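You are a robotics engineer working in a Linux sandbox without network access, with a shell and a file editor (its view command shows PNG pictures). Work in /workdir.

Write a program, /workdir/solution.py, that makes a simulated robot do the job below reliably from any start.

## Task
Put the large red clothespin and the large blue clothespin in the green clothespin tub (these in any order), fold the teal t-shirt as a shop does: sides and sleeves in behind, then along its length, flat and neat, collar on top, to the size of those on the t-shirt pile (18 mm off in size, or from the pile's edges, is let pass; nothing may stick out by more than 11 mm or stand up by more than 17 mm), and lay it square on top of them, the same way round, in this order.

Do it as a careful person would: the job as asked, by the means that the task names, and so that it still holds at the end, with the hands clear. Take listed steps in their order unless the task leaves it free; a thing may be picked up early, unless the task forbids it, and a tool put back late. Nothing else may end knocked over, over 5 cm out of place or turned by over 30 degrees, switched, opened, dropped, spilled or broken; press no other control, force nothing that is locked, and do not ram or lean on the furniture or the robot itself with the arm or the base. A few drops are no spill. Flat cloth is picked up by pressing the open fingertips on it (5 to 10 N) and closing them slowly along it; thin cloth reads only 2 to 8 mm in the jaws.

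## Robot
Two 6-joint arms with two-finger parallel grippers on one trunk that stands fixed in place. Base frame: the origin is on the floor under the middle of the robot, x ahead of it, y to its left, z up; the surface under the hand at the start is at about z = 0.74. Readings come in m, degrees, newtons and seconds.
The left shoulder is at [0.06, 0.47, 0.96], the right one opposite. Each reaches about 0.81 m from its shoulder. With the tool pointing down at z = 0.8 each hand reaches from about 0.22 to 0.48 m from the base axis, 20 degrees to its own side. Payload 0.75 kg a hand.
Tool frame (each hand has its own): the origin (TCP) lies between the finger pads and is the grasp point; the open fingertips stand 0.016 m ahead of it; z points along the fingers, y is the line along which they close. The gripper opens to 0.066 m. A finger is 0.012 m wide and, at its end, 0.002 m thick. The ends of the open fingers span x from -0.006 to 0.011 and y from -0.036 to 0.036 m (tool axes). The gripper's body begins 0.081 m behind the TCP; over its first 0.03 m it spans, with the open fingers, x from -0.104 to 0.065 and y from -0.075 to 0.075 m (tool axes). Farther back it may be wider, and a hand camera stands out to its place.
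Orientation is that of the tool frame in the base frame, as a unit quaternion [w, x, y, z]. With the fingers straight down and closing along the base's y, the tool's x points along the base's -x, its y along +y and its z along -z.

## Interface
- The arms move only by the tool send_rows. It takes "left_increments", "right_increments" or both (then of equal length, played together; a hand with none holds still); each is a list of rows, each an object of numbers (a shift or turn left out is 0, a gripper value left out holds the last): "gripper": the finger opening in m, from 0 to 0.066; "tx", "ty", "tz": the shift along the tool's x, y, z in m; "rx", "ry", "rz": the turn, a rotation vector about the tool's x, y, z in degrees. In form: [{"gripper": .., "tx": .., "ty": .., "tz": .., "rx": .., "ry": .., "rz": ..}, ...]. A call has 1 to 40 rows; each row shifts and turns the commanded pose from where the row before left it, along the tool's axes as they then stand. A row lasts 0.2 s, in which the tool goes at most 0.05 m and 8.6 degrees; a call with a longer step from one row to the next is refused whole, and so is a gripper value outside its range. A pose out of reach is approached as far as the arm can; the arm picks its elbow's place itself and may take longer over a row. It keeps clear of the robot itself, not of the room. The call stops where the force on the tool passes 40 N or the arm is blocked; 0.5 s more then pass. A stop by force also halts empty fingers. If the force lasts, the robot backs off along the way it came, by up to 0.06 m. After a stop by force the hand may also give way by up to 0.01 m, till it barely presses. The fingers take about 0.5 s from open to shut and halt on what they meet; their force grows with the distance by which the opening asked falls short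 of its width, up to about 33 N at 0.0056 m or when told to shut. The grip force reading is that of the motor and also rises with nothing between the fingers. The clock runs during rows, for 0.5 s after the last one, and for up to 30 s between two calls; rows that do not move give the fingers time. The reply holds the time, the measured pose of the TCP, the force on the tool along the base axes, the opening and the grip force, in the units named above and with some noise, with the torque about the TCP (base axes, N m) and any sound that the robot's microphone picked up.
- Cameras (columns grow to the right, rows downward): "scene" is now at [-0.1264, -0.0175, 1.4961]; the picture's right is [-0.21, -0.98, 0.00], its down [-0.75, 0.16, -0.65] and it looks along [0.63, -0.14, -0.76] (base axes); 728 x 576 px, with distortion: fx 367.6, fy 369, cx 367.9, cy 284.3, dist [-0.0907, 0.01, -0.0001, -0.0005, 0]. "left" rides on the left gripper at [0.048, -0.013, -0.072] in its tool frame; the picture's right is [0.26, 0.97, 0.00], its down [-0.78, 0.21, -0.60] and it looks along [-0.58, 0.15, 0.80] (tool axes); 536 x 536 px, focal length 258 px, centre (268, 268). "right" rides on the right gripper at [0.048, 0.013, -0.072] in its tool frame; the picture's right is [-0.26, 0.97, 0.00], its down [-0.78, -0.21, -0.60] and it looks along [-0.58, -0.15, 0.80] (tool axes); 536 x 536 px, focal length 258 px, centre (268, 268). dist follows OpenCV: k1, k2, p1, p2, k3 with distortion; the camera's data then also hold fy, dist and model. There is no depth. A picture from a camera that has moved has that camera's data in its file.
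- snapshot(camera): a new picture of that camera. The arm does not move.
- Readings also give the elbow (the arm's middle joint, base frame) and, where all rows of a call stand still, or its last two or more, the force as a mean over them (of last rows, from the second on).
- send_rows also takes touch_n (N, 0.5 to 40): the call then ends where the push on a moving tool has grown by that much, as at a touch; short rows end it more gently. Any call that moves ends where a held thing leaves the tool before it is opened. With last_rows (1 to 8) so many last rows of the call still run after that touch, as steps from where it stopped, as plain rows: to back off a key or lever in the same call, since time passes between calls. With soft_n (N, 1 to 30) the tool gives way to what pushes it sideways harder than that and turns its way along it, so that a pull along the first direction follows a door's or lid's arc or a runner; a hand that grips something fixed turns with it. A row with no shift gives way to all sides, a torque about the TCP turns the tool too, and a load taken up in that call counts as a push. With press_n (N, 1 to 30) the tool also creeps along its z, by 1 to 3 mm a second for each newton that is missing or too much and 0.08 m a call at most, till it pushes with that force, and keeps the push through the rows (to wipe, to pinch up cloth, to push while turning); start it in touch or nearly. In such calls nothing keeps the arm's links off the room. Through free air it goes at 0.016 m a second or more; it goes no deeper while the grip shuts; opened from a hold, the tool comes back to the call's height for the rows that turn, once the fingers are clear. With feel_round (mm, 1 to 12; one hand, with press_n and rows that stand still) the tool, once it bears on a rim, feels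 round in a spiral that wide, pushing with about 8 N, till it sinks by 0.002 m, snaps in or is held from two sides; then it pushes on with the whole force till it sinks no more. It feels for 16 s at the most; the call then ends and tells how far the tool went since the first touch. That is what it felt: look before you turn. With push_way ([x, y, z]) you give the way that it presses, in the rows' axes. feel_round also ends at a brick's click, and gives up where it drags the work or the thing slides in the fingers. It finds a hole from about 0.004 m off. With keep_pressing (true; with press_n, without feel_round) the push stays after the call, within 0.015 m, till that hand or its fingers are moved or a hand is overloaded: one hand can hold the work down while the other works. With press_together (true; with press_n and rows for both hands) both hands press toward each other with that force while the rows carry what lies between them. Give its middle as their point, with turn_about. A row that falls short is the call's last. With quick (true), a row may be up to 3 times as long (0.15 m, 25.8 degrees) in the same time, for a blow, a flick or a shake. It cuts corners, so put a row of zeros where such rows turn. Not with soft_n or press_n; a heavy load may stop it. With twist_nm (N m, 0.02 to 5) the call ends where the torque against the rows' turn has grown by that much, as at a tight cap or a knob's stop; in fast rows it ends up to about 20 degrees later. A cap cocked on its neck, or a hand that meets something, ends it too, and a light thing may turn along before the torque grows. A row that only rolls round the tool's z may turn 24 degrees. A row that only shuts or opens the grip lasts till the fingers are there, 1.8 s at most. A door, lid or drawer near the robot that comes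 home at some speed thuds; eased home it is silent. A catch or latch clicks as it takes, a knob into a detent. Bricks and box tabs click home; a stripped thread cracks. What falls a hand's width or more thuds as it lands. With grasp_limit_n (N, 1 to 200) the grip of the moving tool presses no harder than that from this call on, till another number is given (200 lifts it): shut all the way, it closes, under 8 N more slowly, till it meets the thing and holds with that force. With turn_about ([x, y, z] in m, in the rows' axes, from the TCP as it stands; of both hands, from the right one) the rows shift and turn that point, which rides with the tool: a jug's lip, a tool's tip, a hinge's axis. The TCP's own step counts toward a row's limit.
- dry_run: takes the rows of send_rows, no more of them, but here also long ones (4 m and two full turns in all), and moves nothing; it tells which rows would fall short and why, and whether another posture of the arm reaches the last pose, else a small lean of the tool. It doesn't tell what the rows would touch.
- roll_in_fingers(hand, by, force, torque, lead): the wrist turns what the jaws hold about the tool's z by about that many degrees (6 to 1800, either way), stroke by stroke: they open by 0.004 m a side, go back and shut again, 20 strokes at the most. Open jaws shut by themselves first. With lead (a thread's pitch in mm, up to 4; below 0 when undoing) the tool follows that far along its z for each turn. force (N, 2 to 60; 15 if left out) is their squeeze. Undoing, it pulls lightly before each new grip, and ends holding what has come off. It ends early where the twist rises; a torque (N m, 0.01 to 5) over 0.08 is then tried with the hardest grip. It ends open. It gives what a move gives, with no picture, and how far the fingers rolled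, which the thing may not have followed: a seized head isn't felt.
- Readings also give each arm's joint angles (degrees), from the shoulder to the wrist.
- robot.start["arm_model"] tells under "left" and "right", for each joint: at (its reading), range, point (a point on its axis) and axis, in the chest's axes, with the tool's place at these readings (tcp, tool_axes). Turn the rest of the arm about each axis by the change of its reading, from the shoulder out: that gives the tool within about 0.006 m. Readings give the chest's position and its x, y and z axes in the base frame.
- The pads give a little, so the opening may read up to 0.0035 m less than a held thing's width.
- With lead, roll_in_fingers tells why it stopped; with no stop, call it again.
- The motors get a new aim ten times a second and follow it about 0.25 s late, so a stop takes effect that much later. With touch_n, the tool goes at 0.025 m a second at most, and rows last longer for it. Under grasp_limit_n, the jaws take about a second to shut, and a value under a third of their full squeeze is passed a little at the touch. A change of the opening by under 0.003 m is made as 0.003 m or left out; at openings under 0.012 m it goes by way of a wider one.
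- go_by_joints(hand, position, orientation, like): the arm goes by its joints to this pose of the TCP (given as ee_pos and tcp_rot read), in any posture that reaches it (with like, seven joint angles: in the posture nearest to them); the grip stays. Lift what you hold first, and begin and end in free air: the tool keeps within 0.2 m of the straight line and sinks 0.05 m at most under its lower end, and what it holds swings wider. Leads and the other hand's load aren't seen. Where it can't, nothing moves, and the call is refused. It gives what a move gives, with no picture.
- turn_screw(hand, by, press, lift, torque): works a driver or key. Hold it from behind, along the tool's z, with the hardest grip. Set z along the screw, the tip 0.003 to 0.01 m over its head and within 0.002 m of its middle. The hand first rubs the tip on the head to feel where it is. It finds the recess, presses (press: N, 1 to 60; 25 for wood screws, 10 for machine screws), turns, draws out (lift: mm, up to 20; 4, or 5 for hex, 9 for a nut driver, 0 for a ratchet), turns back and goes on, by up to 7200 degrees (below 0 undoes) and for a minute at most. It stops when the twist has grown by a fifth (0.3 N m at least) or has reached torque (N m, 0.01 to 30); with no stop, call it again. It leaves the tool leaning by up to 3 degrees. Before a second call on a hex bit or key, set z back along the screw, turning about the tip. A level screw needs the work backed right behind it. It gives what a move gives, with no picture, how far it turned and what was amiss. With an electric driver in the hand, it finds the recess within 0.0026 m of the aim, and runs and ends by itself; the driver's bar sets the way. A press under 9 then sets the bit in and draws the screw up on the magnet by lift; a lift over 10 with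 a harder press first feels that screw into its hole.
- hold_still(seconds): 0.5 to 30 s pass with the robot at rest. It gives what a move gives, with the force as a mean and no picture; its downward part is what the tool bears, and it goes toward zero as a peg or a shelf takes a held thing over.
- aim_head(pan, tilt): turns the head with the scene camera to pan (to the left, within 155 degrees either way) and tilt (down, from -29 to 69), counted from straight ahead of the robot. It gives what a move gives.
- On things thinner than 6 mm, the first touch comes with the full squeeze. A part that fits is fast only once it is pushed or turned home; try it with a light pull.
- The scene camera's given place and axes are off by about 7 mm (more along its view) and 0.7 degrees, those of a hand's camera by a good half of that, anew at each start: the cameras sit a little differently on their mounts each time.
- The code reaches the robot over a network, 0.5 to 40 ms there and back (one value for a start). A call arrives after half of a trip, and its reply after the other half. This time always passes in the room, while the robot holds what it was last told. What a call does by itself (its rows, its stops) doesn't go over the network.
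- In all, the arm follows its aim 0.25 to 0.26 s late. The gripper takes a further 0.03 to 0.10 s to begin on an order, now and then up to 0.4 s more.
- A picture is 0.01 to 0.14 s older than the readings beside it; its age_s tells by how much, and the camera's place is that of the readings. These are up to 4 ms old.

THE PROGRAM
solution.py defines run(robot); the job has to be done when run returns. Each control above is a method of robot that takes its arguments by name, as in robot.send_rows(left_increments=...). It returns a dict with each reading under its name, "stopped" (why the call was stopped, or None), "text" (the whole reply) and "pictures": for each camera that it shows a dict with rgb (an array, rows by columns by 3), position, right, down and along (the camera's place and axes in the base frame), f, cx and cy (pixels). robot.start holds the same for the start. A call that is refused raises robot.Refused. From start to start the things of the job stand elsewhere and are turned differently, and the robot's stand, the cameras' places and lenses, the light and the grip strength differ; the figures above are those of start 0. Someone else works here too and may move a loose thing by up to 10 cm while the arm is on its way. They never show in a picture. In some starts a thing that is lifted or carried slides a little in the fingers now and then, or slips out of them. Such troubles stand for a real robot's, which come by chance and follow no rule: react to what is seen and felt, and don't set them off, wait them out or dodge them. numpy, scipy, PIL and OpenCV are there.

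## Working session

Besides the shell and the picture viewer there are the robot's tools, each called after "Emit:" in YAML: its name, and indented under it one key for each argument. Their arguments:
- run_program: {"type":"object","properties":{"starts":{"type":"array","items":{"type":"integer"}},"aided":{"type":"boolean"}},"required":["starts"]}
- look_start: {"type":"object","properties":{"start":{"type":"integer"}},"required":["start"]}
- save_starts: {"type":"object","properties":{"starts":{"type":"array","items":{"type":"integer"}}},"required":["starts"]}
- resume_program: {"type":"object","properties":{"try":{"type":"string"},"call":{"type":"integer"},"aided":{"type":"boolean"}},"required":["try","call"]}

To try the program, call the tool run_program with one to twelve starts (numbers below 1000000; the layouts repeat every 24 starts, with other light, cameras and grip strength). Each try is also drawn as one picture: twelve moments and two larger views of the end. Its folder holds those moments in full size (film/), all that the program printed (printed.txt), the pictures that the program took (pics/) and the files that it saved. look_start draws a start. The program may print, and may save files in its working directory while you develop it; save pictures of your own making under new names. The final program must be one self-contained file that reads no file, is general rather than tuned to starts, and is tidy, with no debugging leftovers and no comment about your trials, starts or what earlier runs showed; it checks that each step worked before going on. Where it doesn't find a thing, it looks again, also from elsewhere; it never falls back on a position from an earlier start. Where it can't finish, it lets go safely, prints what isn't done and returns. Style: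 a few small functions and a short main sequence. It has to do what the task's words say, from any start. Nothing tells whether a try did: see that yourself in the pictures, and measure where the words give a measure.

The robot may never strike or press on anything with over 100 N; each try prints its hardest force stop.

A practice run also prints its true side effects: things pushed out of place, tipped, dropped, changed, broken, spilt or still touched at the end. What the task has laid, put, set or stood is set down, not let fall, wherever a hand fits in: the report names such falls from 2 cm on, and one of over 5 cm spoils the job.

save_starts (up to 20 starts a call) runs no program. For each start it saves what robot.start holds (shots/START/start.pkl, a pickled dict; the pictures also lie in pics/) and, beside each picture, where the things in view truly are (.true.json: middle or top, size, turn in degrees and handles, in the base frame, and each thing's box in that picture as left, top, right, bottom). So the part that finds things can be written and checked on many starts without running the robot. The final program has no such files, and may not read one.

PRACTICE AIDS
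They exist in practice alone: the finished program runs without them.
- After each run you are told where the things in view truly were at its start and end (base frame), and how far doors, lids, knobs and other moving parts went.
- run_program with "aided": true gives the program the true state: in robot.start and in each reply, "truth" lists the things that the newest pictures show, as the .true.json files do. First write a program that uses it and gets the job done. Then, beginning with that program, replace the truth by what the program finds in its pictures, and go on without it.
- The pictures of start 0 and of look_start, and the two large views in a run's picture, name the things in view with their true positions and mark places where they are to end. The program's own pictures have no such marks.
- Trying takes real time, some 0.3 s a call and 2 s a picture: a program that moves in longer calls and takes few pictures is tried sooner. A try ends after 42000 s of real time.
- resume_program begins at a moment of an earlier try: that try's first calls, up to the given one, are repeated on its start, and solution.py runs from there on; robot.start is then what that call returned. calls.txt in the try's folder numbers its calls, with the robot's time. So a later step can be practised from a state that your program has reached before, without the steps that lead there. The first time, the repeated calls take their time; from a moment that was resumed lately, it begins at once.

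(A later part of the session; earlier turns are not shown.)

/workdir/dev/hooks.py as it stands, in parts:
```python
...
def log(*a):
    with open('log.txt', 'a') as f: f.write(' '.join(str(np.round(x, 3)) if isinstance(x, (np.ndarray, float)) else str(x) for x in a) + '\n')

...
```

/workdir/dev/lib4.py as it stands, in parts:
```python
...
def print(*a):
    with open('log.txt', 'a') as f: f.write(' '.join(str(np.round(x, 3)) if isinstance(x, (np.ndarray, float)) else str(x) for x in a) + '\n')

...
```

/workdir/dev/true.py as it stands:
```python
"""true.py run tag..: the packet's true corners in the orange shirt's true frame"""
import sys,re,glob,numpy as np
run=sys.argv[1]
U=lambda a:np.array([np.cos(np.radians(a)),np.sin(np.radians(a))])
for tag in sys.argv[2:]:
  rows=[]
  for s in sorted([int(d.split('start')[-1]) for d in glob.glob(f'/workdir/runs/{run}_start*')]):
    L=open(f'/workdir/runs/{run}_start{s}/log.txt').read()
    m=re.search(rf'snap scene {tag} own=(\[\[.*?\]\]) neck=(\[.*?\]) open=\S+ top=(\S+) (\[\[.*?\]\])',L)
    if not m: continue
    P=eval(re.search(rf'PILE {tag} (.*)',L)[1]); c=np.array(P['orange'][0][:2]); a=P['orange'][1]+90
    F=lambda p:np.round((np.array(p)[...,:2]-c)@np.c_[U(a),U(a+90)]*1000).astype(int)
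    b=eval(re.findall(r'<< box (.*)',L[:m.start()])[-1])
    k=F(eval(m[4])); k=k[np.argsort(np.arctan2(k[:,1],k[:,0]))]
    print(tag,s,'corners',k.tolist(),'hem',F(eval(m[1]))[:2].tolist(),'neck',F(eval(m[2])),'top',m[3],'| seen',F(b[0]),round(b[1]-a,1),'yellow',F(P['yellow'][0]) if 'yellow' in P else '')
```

```bash
cd /workdir && COLS=6 RES=0.00105 python3 dev/pk.py 025 all end1; python3 dev/true.py 025 end1; grep -h VARIANT runs/025_start{0,1,3,4,5,6,7,10,15,16,17,23}/log.txt | tr '\n' ';'
```

```text
end1 0 corners [[-123, -72], [86, -111], [121, 76], [-111, 91]] hem [[109, 34], [107, -35]] neck [94 -2] top 0.821 | seen [-5  2] 1.1 yellow [ 8 -3]
end1 1 corners [[-127, -73], [79, -107], [77, 107], [-110, 115]] hem [[65, 49], [102, 14]] neck [ 98 -19] top 0.822 | seen [-13  -1] 0.8 yellow [12  3]
end1 3 corners [[-121, -96], [79, -104], [109, 89], [-121, 101]] hem [[107, 40], [117, 1]] neck [ 89 -14] top 0.818 | seen [-5  7] 1.0 yellow [12 -2]
end1 4 corners [[-129, -78], [94, -93], [99, 115], [-120, 96]] hem [[110, 67], [89, -34]] neck [93  9] top 0.812 | seen [-6  5] -0.0 yellow [11 -1]
end1 5 corners [[-133, -70], [67, -103], [124, 88], [-97, 106]] hem [[118, 52], [109, -1]] neck [ 84 -40] top 0.817 | seen [-11   5] 0.2 yellow [9 0]
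end1 6 corners [[-128, -87], [69, -121], [87, 123], [-127, 102]] hem [[89, 62], [118, -29]] neck [ 93 -32] top 0.811 | seen [-5  7] 0.7 yellow [11  3]
end1 7 corners [[-131, -66], [102, -78], [93, 101], [-115, 99]] hem [[114, 54], [98, -37]] neck [ 96 -24] top 0.819 | seen [-14   2] 0.0 yellow [9 3]
end1 10 corners [[-130, -75], [74, -115], [85, 98], [-109, 90]] hem [[84, 22], [108, -45]] neck [ 96 -30] top 0.818 | seen [-12   3] -0.2 yellow [11  1]
end1 15 corners [[-120, -94], [109, -89], [64, 112], [-130, 77]] hem [[74, 26], [116, -58]] neck [ 94 -12] top 0.814 | seen [-6  0] 1.1 yellow [13  2]
end1 16 corners [[-128, -100], [90, -107], [112, 114], [-111, 97]] hem [[120, 84], [124, -23]] neck [ 86 -50] top 0.812 | seen [-3  5] 0.4 yellow [11 -3]
end1 17 corners [[-127, -85], [93, -99], [89, 104], [-116, 106]] hem [[69, 63], [124, -7]] neck [ 88 -45] top 0.817 | seen [-3  1] 0.9 yellow [10  4]
end1 23 corners [[-150, -86], [49, -101], [70, 109], [-151, 103]] hem [[77, 79], [53, -4]] neck [ 59 -15] top 0.812 | seen [-4  6] 0.4 yellow [ 9 -5]
VARIANT 0.18 0.086;VARIANT 0.19 0.086;VARIANT 0.2 0.086;VARIANT 0.18 0.108;VARIANT 0.18 0.086;VARIANT 0.19 0.086;VARIANT 0.18 0.108;VARIANT 0.18 0.108;VARIANT 0.18 0.086;VARIANT 0.19 0.086;VARIANT 0.2 0.086;VARIANT 0.2 0.086;
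```

View /tmp/m.png

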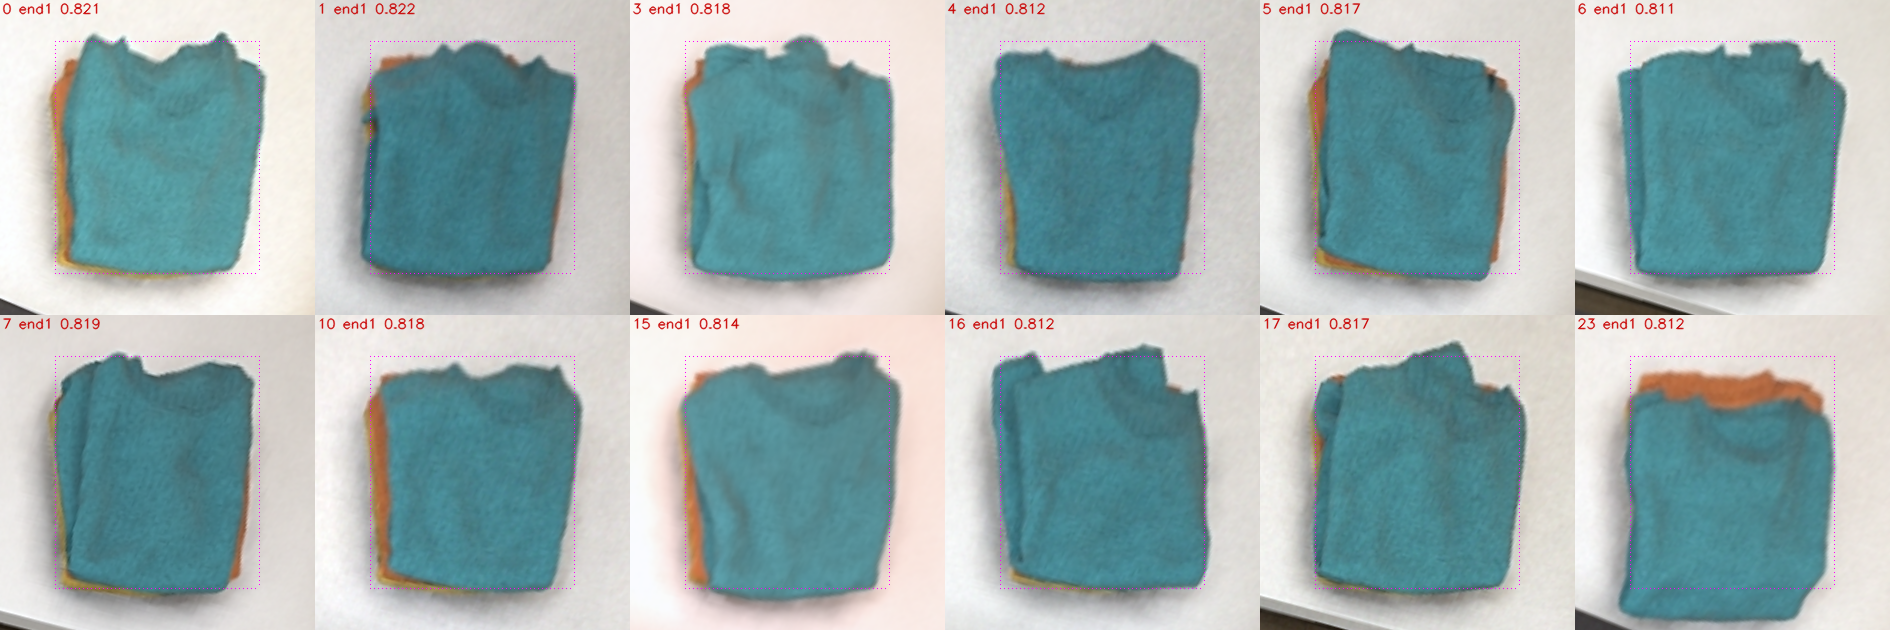

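```bash
cd /workdir && COLS=8 RES=0.0014 python3 dev/pk.py 026 1,3,5,6,10,15,16,23 pulled,end0,end2; cp /tmp/m.png /tmp/a.png; python3 - <<'EOF'
import cv2,numpy as np
a=cv2.imread('/tmp/a.png'); n=a.shape[1]//8; t=[a[r*n:(r+1)*n,c*n:(c+1)*n] for r in range(3) for c in range(8)]
cv2.imwrite('/tmp/m.png',np.vstack([np.hstack(t[k::3]) for k in range(3)]))
EOF
python3 dev/true.py 026 end0; for s in 1 3 5 6 10 15 16 23; do echo $s; grep -h 'edges lay_on_pile\|PACKET end0' runs/026_start$s/log.txt; done
```

```text
end0 1 corners [[-107, -85], [125, -85], [109, 110], [-114, 100]] hem [[112, 51], [126, -54]] neck [109  -1] top 0.822 | seen [-7 -4] 0.7 yellow [11  3]
end0 3 corners [[-112, -86], [78, -106], [103, 104], [-107, 112]] hem [[91, 27], [137, -35]] neck [ 99 -16] top 0.82 | seen [ 0 -1] -0.0 yellow [  9 -11]
end0 5 corners [[-109, -79], [81, -114], [123, 100], [-99, 95]] hem [[127, 44], [132, -11]] neck [104 -27] top 0.816 | seen [-5 -1] 2.0 yellow [ 9 -4]
end0 6 corners [[-115, -73], [130, -81], [133, 89], [-90, 113]] hem [[125, 27], [137, -67]] neck [100 -29] top 0.823 | seen [-1  3] 0.1 yellow [ 9 -1]
end0 10 corners [[-124, -90], [81, -116], [133, 87], [-104, 97]] hem [[136, 79], [116, -18]] neck [ 98 -22] top 0.819 | seen [-10  -5] -0.7 yellow [11  2]
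end0 15 corners [[-132, -91], [103, -90], [58, 110], [-137, 96]] hem [[88, 33], [104, -66]] neck [81  0] top 0.819 | seen [ 9 -8] 1.6 yellow [12  2]
end0 16 corners [[-118, -109], [138, -105], [108, 117], [-109, 86]] hem [[118, 83], [140, -76]] neck [ 92 -66] top 0.815 | seen [ 9 -6] 4.3 yellow [13 -3]
end0 23 corners [[-118, -88], [97, -107], [100, 112], [-98, 110]] hem [[127, 30], [111, -20]] neck [114 -18] top 0.818 | seen [2 1] 0.2 yellow [ 9 -7]
1
   edges lay_on_pile [[-104, 115], [-107, 116]]
PACKET end0 R [ -89  -92  -99 -107 -109] L [104 109 111 113 115] near [-113 -117 -116 -109 -104] far [119 121 110 131 127]
3
   edges lay_on_pile [[-99, 103], [-93, 104]]
PACKET end0 R [ -99  -98  -97 -103  -78] L [115 115 110 103 104] near [-115 -117 -118 -110 -107] far [114 115 109  99  81]
5
   edges lay_on_pile [[-103, 105], [-92, 105]]
PACKET end0 R [ -77  -87  -94 -106  -93] L [ 88 105 105 104 102] near [ -97 -104 -113 -112 -106] far [131 135 124 119 100]
6
   edges lay_on_pile [[-111, 84], [-106, 88]]
   edges lay_on_pile [[-109, 103], [-102, 101]]
PACKET end0 R [ -81  -92  -98 -109 -108] L [ 87 112 106 105 100] near [ -97 -102 -106 -105 -103] far [119 131 118 127 112]
10
   edges lay_on_pile [[-105, 96], [-104, 95]]
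PACKET end0 R [ -96  -98 -101 -105 -108] L [97 93 90 92 95] near [-110 -114 -122 -120 -119] far [137 126 112 119 110]
15
   edges lay_on_pile [[-97, 104], [-93, 101]]
PACKET end0 R [-100 -102 -102  -94  -89] L [ 97  98 106 108  70] near [-158 -161 -156 -149 -144] far [77 85 75 96 97]
16
   edges lay_on_pile [[-109, 142], [-114, 132]]
   edges lay_on_pile [[-117, 141], [-120, 132]]
   edges lay_on_pile [[-128, 127], [-130, 129]]
PACKET end0 R [-100 -113 -119 -124  -99] L [102 111 118 124 124] near [-106 -110 -117 -119 -122] far [113 108 110 105 111]
23
   edges lay_on_pile [[-99, 111], [-101, 115]]
PACKET end0 R [ -90  -91  -94 -100 -103] L [109 106 100 109 114] near [-103 -107 -115 -115 -115] far [122 121 115 114 106]
```

View /tmp/m.png

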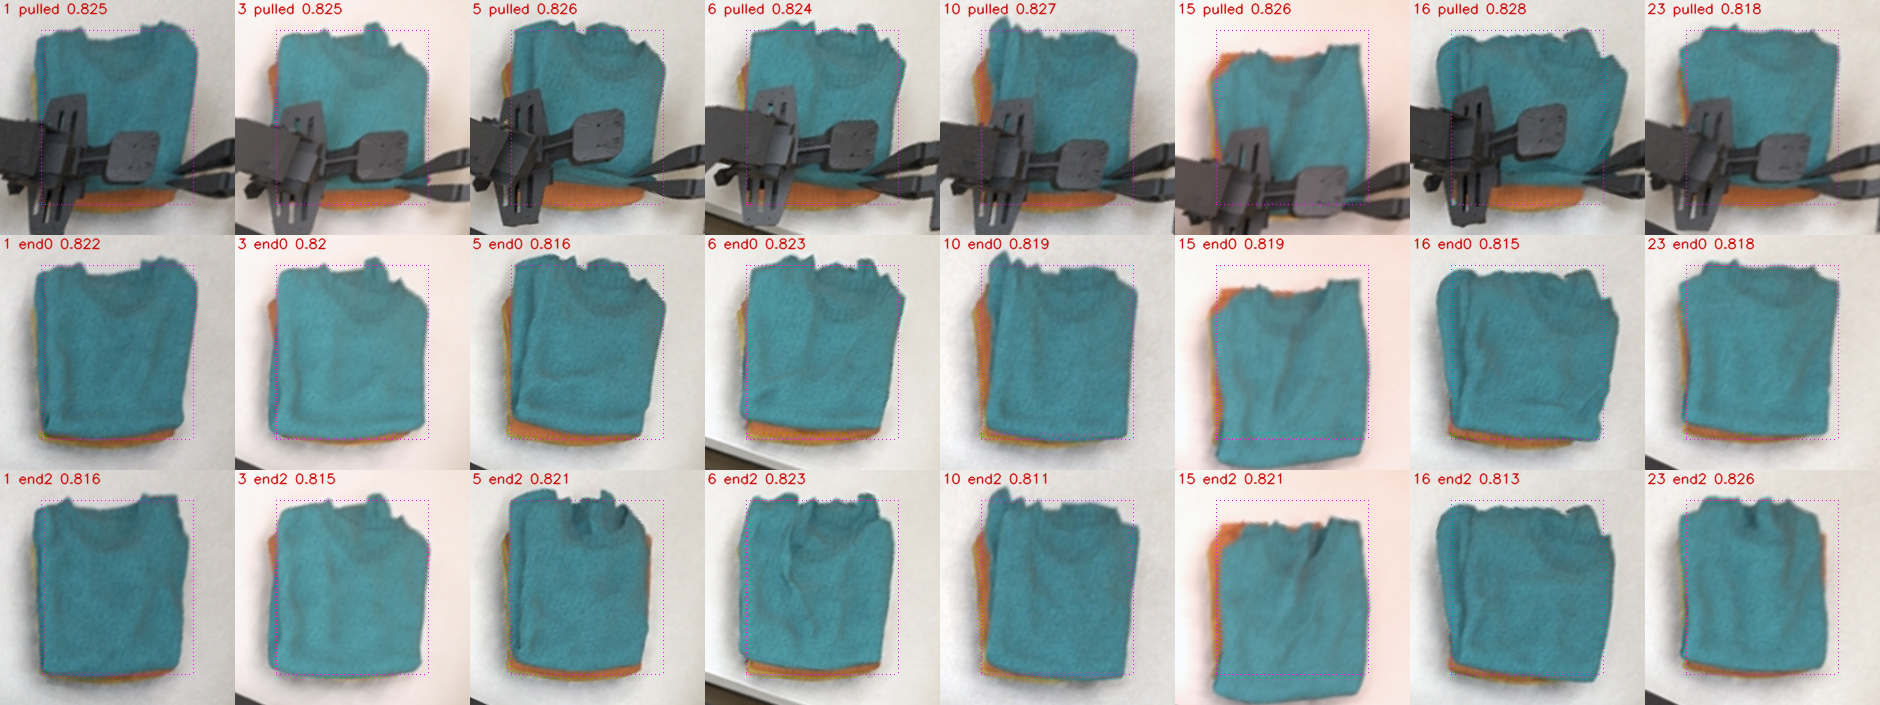

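```bash
cd /workdir && cat > dev/lay.py <<'EOF'
import sys,re,glob
for run in sys.argv[1:]:
  for s in sorted([int(d.split('start')[-1]) for d in glob.glob(f'/workdir/runs/{run}_start*')]):
    L=open(f'/workdir/runs/{run}_start{s}/log.txt').read(); out=''
    for l in L.split('\n'):
        m=re.match(r'>> (spread|turn_over|lay_by_hem|lay_by_side|fold_sides|lay_on_pile|push_pile|stow_pin|carry_tub)',l)
        if m: out+=' '+dict(spread='Sp',turn_over='Tu',lay_by_hem='He',lay_by_side='Si',fold_sides='FOLD',lay_on_pile='LAY',push_pile='p',stow_pin='pin',carry_tub='tub')[m[1]]+('2' if m[1]=='spread' and 'True]' in l else '-' if m[1]=='lay_by_side' and l.endswith('-1]') else '')
        m=re.match(r'MISS (spread|turn_over|lay_by_hem|lay_by_side|fold_sides|lay_on_pile|push_pile|stow_pin|carry_tub|strip_of) (.*)',l)
        if m: out+='('+('nocloth' if 'no cloth' in l else 'slip' if 'slipped' in l else 'STOP' if 'stopped' in l else m[2][:22])+')'
    t=re.findall(r't=(\S+) r=(\d+)',L)
    print(run,s,out,t[-1] if t else '')
EOF
python3 dev/lay.py 021 022 023 024 025 026
```

```text
021 2  pin pin(the green thing is not) pin tub tub ('71.8', '99')
021 6  pin(the green thing is not) pin pin(the green thing is not) pin tub(the green thing is not) tub(the green thing is not) tub(the green thing is not) ('72.2', '98')
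021 8  pin pin(the green thing is not) pin tub tub ('67.3', '102')
021 9  pin pin tub tub ('74.9', '106')
021 11  pin pin(the green thing is not) pin tub(the tub is not where i) tub(the green thing is not) tub(the green thing is not) ('79.8', '110')
021 12  pin pin tub tub ('68.3', '106')
021 13  pin pin(the green thing is not) pin tub tub ('72.0', '107')
021 14  pin pin(the green thing is not) pin tub tub ('69.1', '103')
021 18  pin pin(the green thing is not) pin tub tub ('76.2', '111')
021 19  pin(the green thing is not) pin pin(the green thing is not) pin tub(the green thing is not) tub(the green thing is not) tub(the green thing is not) ('71.5', '103')
021 20  pin(the green thing is not) pin pin(the green thing is not) pin tub(the green thing is not) tub(the green thing is not) tub(the green thing is not) ('68.0', '95')
021 21  pin(the green thing is not) pin pin(the green thing is not) pin tub tub ('75.4', '107')
022 3  pin pin tub(nothing green is seen) tub(nothing green is seen) tub(nothing green is seen) ('108.9', '127')
022 6  pin pin tub tub ('69.5', '96')
022 11  pin pin tub tub ('74.3', '93')
022 15  pin(the tub is not where i) pin(the tub is not where i) pin(the tub is not where i) pin(the tub is not where i) ('168.8', '231')
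022 19  pin pin tub tub ('67.3', '94')
022 20  pin(the tub is not where i) pin(the tub is not where i) pin(the tub is not where i) pin(the tub is not where i) ('150.9', '208')
022 21  pin pin tub tub ('73.8', '98')
022 22  pin(the tub is not where i) pin pin tub tub ('135.5', '177')
023 0  pin pin tub Sp He Si- FOLD p p p LAY p tub ('253.4', '2046')
023 1  pin pin tub Sp Sp He Sp He Sp(nocloth) Sp(nocloth) Sp He(nocloth) He(nocloth) He(nocloth) Sp Tu(nocloth) Tu(nocloth) He(STOP) He(nocloth) ('422.9', '3865')
023 3  pin pin tub Sp Sp He Sp Tu FOLD p LAY p p tub(the tub is not where i) tub(the tub is not where i) tub ('411.2', '2983')
023 4  pin pin tub Sp He Si- FOLD p p LAY p p p tub ('274.4', '2403')
023 5  pin pin tub Sp Tu Sp Tu He Si- FOLD p p LAY p p p tub ('322.4', '2964')
023 6  pin pin tub(the tub is not where i) tub Sp Sp Tu He(STOP) He Si- Si Tu Tu He Si- Si FOLD p p LAY p(STOP) ('405.8', '3383')
023 7  pin pin tub Sp Sp Tu He Si- FOLD(the sides are not fold) ('177.0', '1482')
023 10  pin pin tub Sp Tu Sp Tu(nocloth) Tu Si Si FOLD p LAY p p p tub ('348.0', '3100')
023 15  pin pin tub Sp He Si- FOLD p LAY p tub ('238.6', '2137')
023 16  pin pin tub Sp He Si- FOLD p LAY p p tub ('237.8', '1875')
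023 17  pin pin tub Sp Tu Sp Tu Sp Tu(STOP) Tu(STOP) Tu He Si- FOLD p p LAY p p p tub ('430.2', '3627')
023 23  pin pin tub(the tub is not where i) tub(the tub is not where i) tub(the tub is not where i) ('139.6', '185')
024 0  pin pin tub Sp He Si- FOLD p p LAY p p tub ('312.4', '2490')
024 1  pin pin tub Sp He Si- FOLD(the sides are not fold) ('191.8', '1418')
024 3  pin pin tub Sp He Si- FOLD p p LAY p p p tub ('324.5', '2440')
024 4  pin pin tub Sp He Si- FOLD p p LAY p p p p p tub ('329.4', '2430')
024 5  pin pin tub Sp He Si- FOLD p p LAY p p p p p tub ('331.6', '2404')
024 6  pin pin tub Sp He Si- Si Tu Tu He Si- Si Si Tu Tu He Si- Tu Tu(nocloth) ('394.1', '2608')
024 7  pin pin tub Sp He Si- FOLD p p p LAY p p p p p tub ('357.3', '2494')
024 10  pin pin tub Sp He Si- FOLD p p LAY p p tub ('322.4', '2503')
024 15  pin pin tub Sp He Si- FOLD p p LAY p p tub ('327.9', '2516')
024 16  pin pin tub Sp He Si- FOLD p p LAY p p p p p tub ('339.7', '2369')
024 17  pin pin tub Sp He Si- FOLD p p LAY p p tub ('323.4', '2389')
024 23  pin pin tub Sp He Si- FOLD(the sides are not fold) ('180.4', '1344')
025 0  pin pin tub Sp He Si- FOLD p p LAY p p tub ('277.9', '1653')
025 1  pin pin tub Sp He Si- FOLD p p LAY p p tub ('300.4', '1922')
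025 3  pin pin tub Sp He Si- FOLD p p LAY p p tub ('318.1', '2073')
025 4  pin pin tub Sp He Si- FOLD p p LAY p p p p p tub(the grip is empty) tub ('319.0', '1830')
025 5  pin pin tub Sp He Si- FOLD p p LAY p p p p p tub ('314.8', '1803')
025 6  pin pin tub Sp He Si- FOLD p p LAY p p p p p tub ('336.0', '2047')
025 7  pin pin tub Sp He Si- Si Si FOLD p p p LAY p p p p p tub ('359.8', '1988')
025 10  pin pin tub Sp He Si- FOLD p p LAY p p tub ('300.7', '1833')
025 15  pin pin tub Sp He Si- FOLD p p LAY p p tub ('294.0', '1792')
025 16  pin pin tub Sp He Si- FOLD p p LAY p p tub ('302.9', '1923')
025 17  pin pin tub Sp He Si- FOLD p p LAY p p tub ('322.7', '2002')
025 23  pin pin tub Sp He Si- FOLD p p LAY p p p p p tub ('310.8', '1844')
026 0  pin pin tub Sp He Si- FOLD(nocloth) Tu Si Tu Tu Si Si Si Tu Tu He Tu(nocloth) He Tu Tu(nocloth) Tu Sp2 ('532.5', '5384')
026 1  pin pin tub Sp He Si- FOLD(nocloth) Tu Tu Tu(nocloth) Sp2 Tu(STOP) Tu(STOP) Tu(STOP) Sp2 Tu He Si- Si FOLD p p LAY p p tub ('628.9', '6251')
026 3  pin pin tub Sp He Si- FOLD p p LAY p p tub ('559.3', '5807')
026 4  pin pin tub Sp He Si- FOLD(nocloth) Tu(STOP) Tu Tu Sp2 Tu(STOP) Tu Tu Sp2 Tu(STOP) Tu(STOP) Tu(STOP) Sp2 Tu(STOP) Tu(STOP) Tu(STOP) Sp2(STOP) ('632.0', '6678')
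026 5  pin pin tub Sp He Si- FOLD(nocloth) Tu(nocloth) Tu(nocloth) Tu(nocloth) Sp2 Tu(STOP) Tu(STOP) Tu He Si- Si FOLD p p LAY p p tub ('688.4', '6815')
026 6  pin pin tub Sp He Si- FOLD p p p LAY p p p tub ('549.6', '5502')
026 7  pin pin tub Sp He Si- Si Si FOLD(nocloth) Tu(nocloth) Tu Tu Si Si Si Sp2(nocloth) Sp2(nocloth) Sp2 Tu Si(nocloth) Si Si Sp2 Tu(STOP) Tu ('701.4', '7015')
026 10  pin pin tub Sp He Si-(STOP) Si- FOLD p p LAY p p tub ('544.7', '5613')
026 15  pin pin tub Sp He Si- FOLD(nocloth) Tu Tu Tu(nocloth) Sp2 Tu(STOP) Tu He Si- Si FOLD p p LAY p p tub ('692.5', '6714')
026 16  pin pin tub Sp He Si- FOLD(the sides are not fold)(the sides are not fold) Tu Tu(STOP) Tu(STOP) Sp2 Tu He Si- FOLD p p LAY p p tub ('605.4', '6043')
026 17  pin pin tub Sp Sp2 Sp2(STOP) Sp2 Sp2 Tu He Si- Si Si Sp2 Tu Si Tu Tu He Si- Si Si Sp2 Tu Tu He Si- Si FOLD(the sides are not fold)(the sides are not fold) ('851.6', '8175')
026 23  pin pin tub Sp He Si- FOLD(nocloth) Tu Tu Tu(nocloth) Sp2 Tu(STOP) Tu Si(nocloth) Si(nocloth) Si(nocloth) Sp2 Tu(STOP) Tu He Si- FOLD p p LAY p p tub ('739.0', '6623')
```

```bash
cd /workdir && python3 - <<'EOF'
import re,glob
for s in (0,1,4,5,7,10,15,16,17,23):
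    L=open(f'runs/026_start{s}/log.txt').read().split('\n'); seen=0
    for i,l in enumerate(L):
        if l.startswith('MISS pinch') or (l.startswith('MISS') and 'stopped' in l and not L[i-1].startswith('MISS')):
            j=max(k for k in range(i) if L[k].startswith('>> pinch'))
            if 'take_far' in ''.join(L[i:i+3]) or 'fold_sides' in L[i+1]: continue
            print(s,L[j][16:110],'|',l[5:75]); 
            for k in [k for k in range(j,i) if L[k].startswith('#') and ' t=' in L[k]][-2:]: print('      ',re.sub(r'^#\d+ t=\S+ r=\d+','',L[k])[:110])
EOF
```

```text
0  {'left': [0.706, -0.003, 0.0], 'right': [0.519, -0.229, 0.0]}] | pinch the fingers caught no cloth
        l [0.681 0.024 0.817] [-37  60 -45] err=[-1 -1  0] F=[3.4, -2.0, -0.1] w=0.0
        r [ 0.526 -0.232  0.758] [28  1  1] err=[2 1 0] F=[-10.0, -4.9, 10.4] w=0.0
0  {'left': [0.296, 0.183, 0.0], 'right': [0.496, -0.077, 0.0]}] | pinch the fingers caught no cloth
        r [ 0.483 -0.087  0.763] [41 -3 -3] err=[ -4 -20 -33] F=[0.3, -1.1, -4.1] w=0.0554
        r [ 0.49  -0.066  0.758] [42  1  1] err=[ 2  2 18] F=[4.4, 6.4, 20.2] w=0.0
1  {'left': [0.689, 0.021, 0.0], 'right': [0.399, -0.209, 0.0]}] | pinch the fingers caught no cloth
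        l [0.676 0.032 0.794] [-36  56 -41] err=[-26   2  63] F=[4.2, -4.2, -0.1] w=0.006
        l [0.676 0.033 0.792] [-36  56 -41] err=[ 0  1 -2] F=[6.7, -4.9, 0.1] w=0.0
1  {'left': [0.59, 0.097, 0.0], 'right': [0.283, -0.248, 0.0]}] | pinch stopped in row 5 (right hand): the force on the tool passed its 
        l [0.591 0.092 0.762] [-34  16 -11] err=[ 3  1 17] F=[-1.1, -0.3, 2.5] w=0.0223
        r [ 0.286 -0.249  0.756] [44 -1 -1] err=[-2 -7  8] F=[-0.5, -1.1, 0.5] w=0.0331
1  {'left': [0.593, 0.097, 0.0], 'right': [0.294, -0.256, 0.0]}] | pinch stopped in row 5 (right hand): the force on the tool passed its 
        l [0.593 0.095 0.762] [-35  17 -12] err=[ 6 -3 20] F=[5.2, -4.3, 1.5] w=0.023
        r [ 0.301 -0.257  0.756] [42  0  0] err=[ 6 -7 13] F=[-3.2, -1.9, 0.9] w=0.0235
1  {'left': [0.596, 0.095, 0.0], 'right': [0.303, -0.262, 0.0]}] | pinch stopped in row 6 (right hand): the force on the tool passed its 
        l [0.597 0.092 0.762] [-35  17 -12] err=[ 4 -1 18] F=[-1.9, 0.5, 0.8] w=0.0132
        r [ 0.304 -0.258  0.756] [40  0  0] err=[ 0 -2 14] F=[-1.0, -0.9, 1.4] w=0.0415
4  {'left': [0.463, 0.427, 0.0], 'right': [0.569, 0.032, 0.0]}] | pinch stopped in row 7 (left hand): the held thing left the tool; the 
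        l [0.473 0.42  0.761] [-6  3 -1] err=[14 -8 19] F=[-1.7, 1.2, 2.0] w=0.0128
        r [0.584 0.036 0.762] [44 33 33] err=[ 2  6 15] F=[5.2, 6.7, -0.8] w=0.0133
4  {'left': [0.557, 0.069, 0.0], 'right': [0.318, -0.237, 0.0]}] | pinch stopped in row 6 (right hand): the force on the tool passed its 
        l [0.564 0.066 0.761] [-39  13 -10] err=[ 5 -4 12] F=[10.1, -7.9, 0.6] w=0.0138
        r [ 0.327 -0.22   0.763] [42  2  2] err=[ 6 12 26] F=[-0.1, 0.4, 5.7] w=0.0104
4  {'left': [0.543, 0.073, 0.0], 'right': [0.317, -0.243, 0.0]}] | pinch stopped in row 7 (right hand): the force on the tool passed its 
        l [0.547 0.068 0.761] [-39   9  -8] err=[ 3 -3 19] F=[-3.6, 4.3, 2.1] w=0.0043
        r [ 0.325 -0.232  0.762] [42  2  2] err=[ 6 11 19] F=[0.0, 0.1, 4.0] w=0.0056
4  {'left': [0.549, 0.072, 0.0], 'right': [0.321, -0.239, 0.0]}] | pinch stopped in row 7 (right hand): the force on the tool passed its 
        l [0.555 0.065 0.761] [-39  12 -10] err=[ 4 -7 17] F=[12.3, -9.5, 1.4] w=0.005
        r [ 0.329 -0.225  0.761] [42  2  2] err=[ 8  9 20] F=[-0.6, -0.1, 3.1] w=0.0051
4  {'left': [0.558, 0.073, 0.0], 'right': [0.328, -0.231, 0.0]}] | pinch stopped in row 7 (right hand): the force on the tool passed its 
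        l [0.562 0.065 0.761] [-39  13 -11] err=[ 4 -8 22] F=[-5.7, 4.0, 1.3] w=0.0045
        r [ 0.336 -0.218  0.761] [42  2  2] err=[ 8 11 20] F=[1.1, -0.1, 4.0] w=0.005
4  {'left': [0.522, 0.024, 0.0], 'right': [0.314, -0.241, 0.0]}] | pinch stopped in row 6 (right hand): the force on the tool passed its 
        l [0.518 0.018 0.76 ] [-44  12 -12] err=[-3 -8 20] F=[10.4, -11.1, 1.9] w=0.0141
        r [ 0.32  -0.231  0.764] [42  2  2] err=[ 6 12 23] F=[-1.3, -1.0, 5.4] w=0.0141
4  {'left': [0.52, 0.025, 0.0], 'right': [0.311, -0.241, 0.0]}] | pinch stopped in row 6 (right hand): the force on the tool passed its 
        l [0.523 0.019 0.761] [-44  13 -13] err=[ 1 -8 19] F=[12.5, -11.6, -0.1] w=0.0142
        r [ 0.318 -0.234  0.763] [43  2  2] err=[ 6  9 21] F=[-2.0, 0.2, 3.9] w=0.0125
4  {'left': [0.291, 0.241, 0.0], 'right': [0.527, -0.002, 0.0]}] | pinch stopped in row 7 (left hand): the force on the tool passed its l
        l [0.295 0.226 0.761] [-45   2  -2] err=[  8 -12  23] F=[-1.5, 1.1, 3.0] w=0.005
        r [ 0.533 -0.004  0.761] [45 16 17] err=[ 3  4 10] F=[10.5, 10.8, -0.4] w=0.0027
4  {'left': [0.303, 0.235, 0.0]}, {'left': 2.22}] | pinch stopped in row 6 (left hand): the force on the tool passed its l
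        l [0.308 0.234 0.788] [3 0 0] err=[ 3 -1  5] F=[1.6, -0.5, 2.5] w=0.0414
        l [0.308 0.227 0.762] [ 2  2 -3] err=[  8 -14  22] F=[-1.6, 2.0, 3.5] w=0.0136
5  {'left': [0.494, 0.439, 0.0], 'right': [0.542, 0.131, 0.0]}] | pinch the fingers caught no cloth
        r [0.537 0.119 0.799] [51 43 54] err=[-17  -6  68] F=[1.3, 1.3, 1.6] w=0.0073
        r [0.537 0.12  0.799] [52 43 54] err=[0 1 0] F=[0.0, 1.4, 1.3] w=0.0
5  {'left': [0.485, 0.438, 0.0], 'right': [0.544, 0.11, 0.0]}] | pinch the fingers caught no cloth
        r [0.546 0.101 0.778] [50 41 49] err=[-13 -11  47] F=[-0.2, -0.8, 3.0] w=0.0059
        r [0.546 0.101 0.778] [50 40 49] err=[0 0 0] F=[-1.4, 0.1, 3.7] w=0.0
5  {'left': [0.49, 0.44, 0.0], 'right': [0.542, 0.147, 0.0]}] | pinch the fingers caught no cloth
        r [0.531 0.126 0.805] [52 45 57] err=[-10 -12  75] F=[4.3, 5.5, -0.4] w=0.0059
        r [0.53  0.127 0.804] [52 44 58] err=[-1  1 -1] F=[0.6, 4.9, 0.2] w=0.0
5  {'left': [0.579, 0.04, 0.0], 'right': [0.294, -0.257, 0.0]}] | pinch stopped in row 7 (right hand): the force on the tool passed its 
        l [0.58  0.037 0.76 ] [-40  21 -17] err=[ 5 -2  3] F=[-2.7, 1.0, 1.8] w=0.0033
        r [ 0.306 -0.239  0.758] [43  2  2] err=[ 6 10 17] F=[0.0, 0.4, 3.6] w=0.0059
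5  {'left': [0.591, 0.036, 0.0], 'right': [0.317, -0.25, 0.0]}] | pinch stopped in row 7 (right hand): the force on the tool passed its 
        l [0.592 0.04  0.76 ] [-39  24 -19] err=[ 7  2 17] F=[-7.5, 5.5, 0.8] w=0.0048
        r [ 0.326 -0.226  0.76 ] [41  2  2] err=[ 5 10 19] F=[-0.2, 0.6, 2.5] w=0.0068
7  {'left': [0.508, 0.416, 0.0], 'right': [0.575, 0.056, 0.0]}] | pinch the fingers caught no cloth
        r [0.585 0.048 0.758] [45 42 43] err=[-3 -3 27] F=[-3.9, -0.8, 6.1] w=0.0
        r [0.585 0.048 0.758] [45 42 43] err=[0 0 0] F=[-4.0, -0.2, 5.9] w=0.0
7  {'left': [0.416, 0.035, 0.0]}] | pinch the fingers caught no cloth
        l [0.416 0.037 0.767] [-51  -1   2] err=[ -1   7 -26] F=[10.3, -12.7, -5.5] w=0.0559
        l [0.417 0.016 0.758] [-52   2  -2] err=[  0 -13  20] F=[-7.5, 7.9, 23.1] w=0.0
7  {'left': [0.418, 0.024, 0.0]}, {'left': -19.047}] | pinch the fingers caught no cloth
        l [0.418 0.027 0.763] [-19  -1   2] err=[ -2   7 -28] F=[8.8, -10.2, -5.1] w=0.0559
        l [0.421 0.004 0.759] [-20   2  -3] err=[  2 -17  23] F=[1.4, -4.4, 22.8] w=0.0
7  {'left': [0.255, 0.211, 0.0], 'right': [0.528, 0.214, 0.0]}] | pinch the fingers caught no cloth
        l [0.255 0.212 0.748] [-53   0   0] err=[-2  1 -7] F=[-4.6, 4.5, 3.2] w=0.0
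        r [0.503 0.157 0.825] [54 43 62] err=[-1  1  0] F=[-1.4, 0.0, 1.7] w=0.0
7  {'left': [0.31, 0.231, 0.0], 'right': [0.543, -0.045, 0.0]}] | pinch stopped in row 7 (left hand): the force on the tool passed its l
        l [0.314 0.217 0.759] [-44   1  -2] err=[  3 -13  10] F=[-0.8, 1.0, 2.8] w=0.0054
        r [ 0.544 -0.035  0.759] [42 14 13] err=[ 1 12 21] F=[3.6, 2.6, 0.4] w=0.003
10  {'left': [0.661, 0.157, 0.0], 'right': [0.286, 0.148, 0.0]}] | pinch stopped in row 3 (left hand): the force on the tool passed its l
        l [0.664 0.156 0.765] [-28  23 -12] err=[-14   8 -42] F=[-26.1, 14.1, 8.1] w=0.015
        l [0.675 0.151 0.804] [-27  24 -13] err=[-4  3 -4] F=[6.9, -3.7, 1.1] w=0.0561
15  {'left': [0.672, -0.002, 0.0], 'right': [0.396, -0.21, 0.0]}] | pinch the fingers caught no cloth
        l [0.66  0.011 0.79 ] [-38  50 -39] err=[-27   5  58] F=[2.4, -0.2, 0.4] w=0.0061
        l [0.66  0.011 0.789] [-38  50 -39] err=[0 0 0] F=[3.5, -0.1, 0.2] w=0.0
15  {'left': [0.585, 0.098, 0.0], 'right': [0.298, -0.239, 0.0]}] | pinch stopped in row 7 (right hand): the force on the tool passed its 
        l [0.59  0.093 0.76 ] [-35  16 -11] err=[ 8 -4 18] F=[11.3, -8.7, -0.1] w=0.0042
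        r [ 0.302 -0.23   0.758] [44  1  1] err=[ 3 10 10] F=[-0.8, -0.6, 2.6] w=0.0061
16  {'left': [0.289, 0.206, 0.0], 'right': [0.513, -0.131, 0.0]}] | pinch stopped in row 7 (left hand): the force on the tool passed its l
        l [0.291 0.187 0.762] [-50   2  -3] err=[  5 -16  22] F=[-0.3, -1.5, 4.3] w=0.0052
        r [ 0.521 -0.123  0.756] [36  1  1] err=[ 6  9 18] F=[-2.5, -1.0, 1.0] w=0.0052
16  {'left': [0.289, 0.198, 0.0], 'right': [0.517, -0.134, 0.0]}] | pinch stopped in row 7 (left hand): the force on the tool passed its l
        l [0.288 0.182 0.762] [-50   1  -2] err=[  4 -12  20] F=[-2.0, 0.4, 6.2] w=0.0052
        r [ 0.525 -0.126  0.757] [36  2  1] err=[ 5  7 18] F=[3.9, 2.9, 2.1] w=0.0055
17  {'left': [0.301, 0.233, 0.0]}, {'left': -1.648}] | pinch stopped in row 6 (left hand): the force on the tool passed its l
        l [0.306 0.236 0.788] [-2  1  0] err=[3 3 5] F=[1.6, 0.0, 2.4] w=0.0422
        l [0.309 0.22  0.762] [-2  2 -2] err=[  9 -11  21] F=[-1.8, 0.6, 5.6] w=0.0133
23  {'left': [0.664, -0.03, 0.0], 'right': [0.436, -0.232, 0.0]}] | pinch the fingers caught no cloth
        l [ 0.649 -0.015  0.813] [-40  57 -48] err=[0 0 0] F=[4.0, -4.3, 0.1] w=0.0
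        r [ 0.439 -0.234  0.759] [33  1  1] err=[1 0 0] F=[-6.3, -3.2, 19.8] w=0.0
23  {'left': [0.298, 0.253, 0.0], 'right': [0.548, 0.004, 0.0]}] | pinch stopped in row 7 (left hand): the force on the tool passed its l
        l [0.304 0.241 0.758] [-43   3  -2] err=[ 9 -7 17] F=[-1.6, 0.7, 2.4] w=0.0052
        r [0.555 0.014 0.763] [45 21 21] err=[-4  6 -2] F=[5.5, 5.5, 0.3] w=0.0052
23  {'left': [0.264, 0.167, 0.0], 'right': [0.562, 0.179, 0.0]}] | pinch the fingers caught no cloth
        r [0.537 0.137 0.836] [51 46 61] err=[-36 -42 106] F=[-2.7, -1.2, 2.8] w=0.0099
        r [0.539 0.136 0.836] [50 47 60] err=[ 1 -1  0] F=[0.5, -2.2, 2.8] w=0.0
23  {'left': [0.262, 0.191, 0.0], 'right': [0.552, 0.188, 0.0]}] | pinch the fingers caught no cloth
        r [0.533 0.138 0.831] [51 46 61] err=[-34 -43 102] F=[2.0, 1.2, 1.4] w=0.0099
        r [0.533 0.138 0.831] [51 46 61] err=[0 0 0] F=[0.4, 2.5, 0.4] w=0.0
23  {'left': [0.258, 0.186, 0.0], 'right': [0.554, 0.192, 0.0]}] | pinch the fingers caught no cloth
        r [0.532 0.142 0.838] [51 46 61] err=[-25 -45 108] F=[4.6, 6.2, 0.5] w=0.0099
        r [0.531 0.143 0.837] [52 45 61] err=[-1  1  0] F=[2.2, 4.8, 0.3] w=0.0
23  {'left': [0.594, 0.053, 0.0], 'right': [0.318, -0.234, 0.0]}] | pinch stopped in row 6 (right hand): the force on the tool passed its 
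        l [0.597 0.052 0.76 ] [-38  22 -17] err=[ 1 -4  9] F=[1.5, -0.9, 1.7] w=0.0139
        r [ 0.325 -0.228  0.764] [43  3  3] err=[ 8 15 24] F=[-1.0, -0.6, 3.0] w=0.0113
```

```bash
cd /workdir && T=$(python3 -c "print(','.join(f'layout{i}' for i in range(24)))"); COLS=8 python3 dev/view.py 026 17 $T 0.15 0.85 -0.42 0.5 0.0039; grep -h '<< hem_angle\|<< fold_lines\|<< front_rib\|^>> \(spread\|turn\|lay_\|fold\)' runs/026_start17/log.txt | cut -c1-90 | sed 's/\[{.*//' | tr '\n' ' ' | sed 's/>> \([a-z_]*\)/\1\n/g' | cut -c1-200
```

```text
<< hem_angle [-30, 0.025] spread
  << hem_angle [-141, 0.013] spread
  << hem_angle [-222, 0.013] spread
  << hem_angle [-225, 0.013] spread
  << hem_angle [-147, 0.012] spread
  << hem_angle [-156, 0.018] turn_over
  << hem_angle [-183, 0.002] lay_by_hem
  << hem_angle [-180, 0.002] lay_by_side
  << hem_angle [-84, 0.003] << fold_lines [[0.41, 0.186, 0.0], -85.867, None] lay_by_side
  << hem_angle [-90, 0.007] << fold_lines [[0.418, 0.21, 0.0], -90.0, [0.422, -0.268, 0.0]] << front_rib 0.02 lay_by_side
  << hem_angle [-90, 0.008] << fold_lines [[0.41, 0.226, 0.0], -92.198, [0.39, -0.257, 0.0]] spread
  << hem_angle [-120, 0.012] turn_over
  << hem_angle [-90, 0.008] << fold_lines [[0.407, 0.223, 0.0], -98.112, None] lay_by_side
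  << hem_angle [-96, 0.016] turn_over
  << hem_angle [-267, 0.017] turn_over
  << hem_angle [-177, 0.007] lay_by_hem
  << hem_angle [-177, 0.005] lay_by_side
  << hem_angle [-87, 0.003] << fold_lines [[0.407, 0.226, 0.0], -84.861, [0.462, -0.247, 0.0]] << front_rib 0.02 lay_by_side
  << hem_angle [-90, 0.009] << fold_lines [[0.403, 0.22, 0.0], -91.147, [0.399, -0.261, 0.0]] lay_by_side
  << hem_angle [-99, 0.004] << fold_lines [[0.431, 0.2, 0.0], -97.846, [0.38, -0.27, 0.0]] << front_rib 0.038 spread
  << hem_angle [-177, 0.021] turn_over
  << hem_angle [-192, 0.015] turn_over
  << hem_angle [-180, 0.003] lay_by_hem
  << hem_angle [-177, 0.003] lay_by_side
  << hem_angle [-90, 0.004] << fold_lines [[0.399, 0.212, 0.0], -82.669, None] lay_by_side
  << hem_angle [-90, 0.007] << fold_lines [[0.419, 0.231, 0.0], -93.179, [0.415, -0.247, 0.0]] << front_rib 0.058 fold_sides
  << hem_angle [-90, 0.007] << fold_lines [[0.419, 0.231, 0.0], -93.179, [0.415, -0.247, 0.0]] 
```

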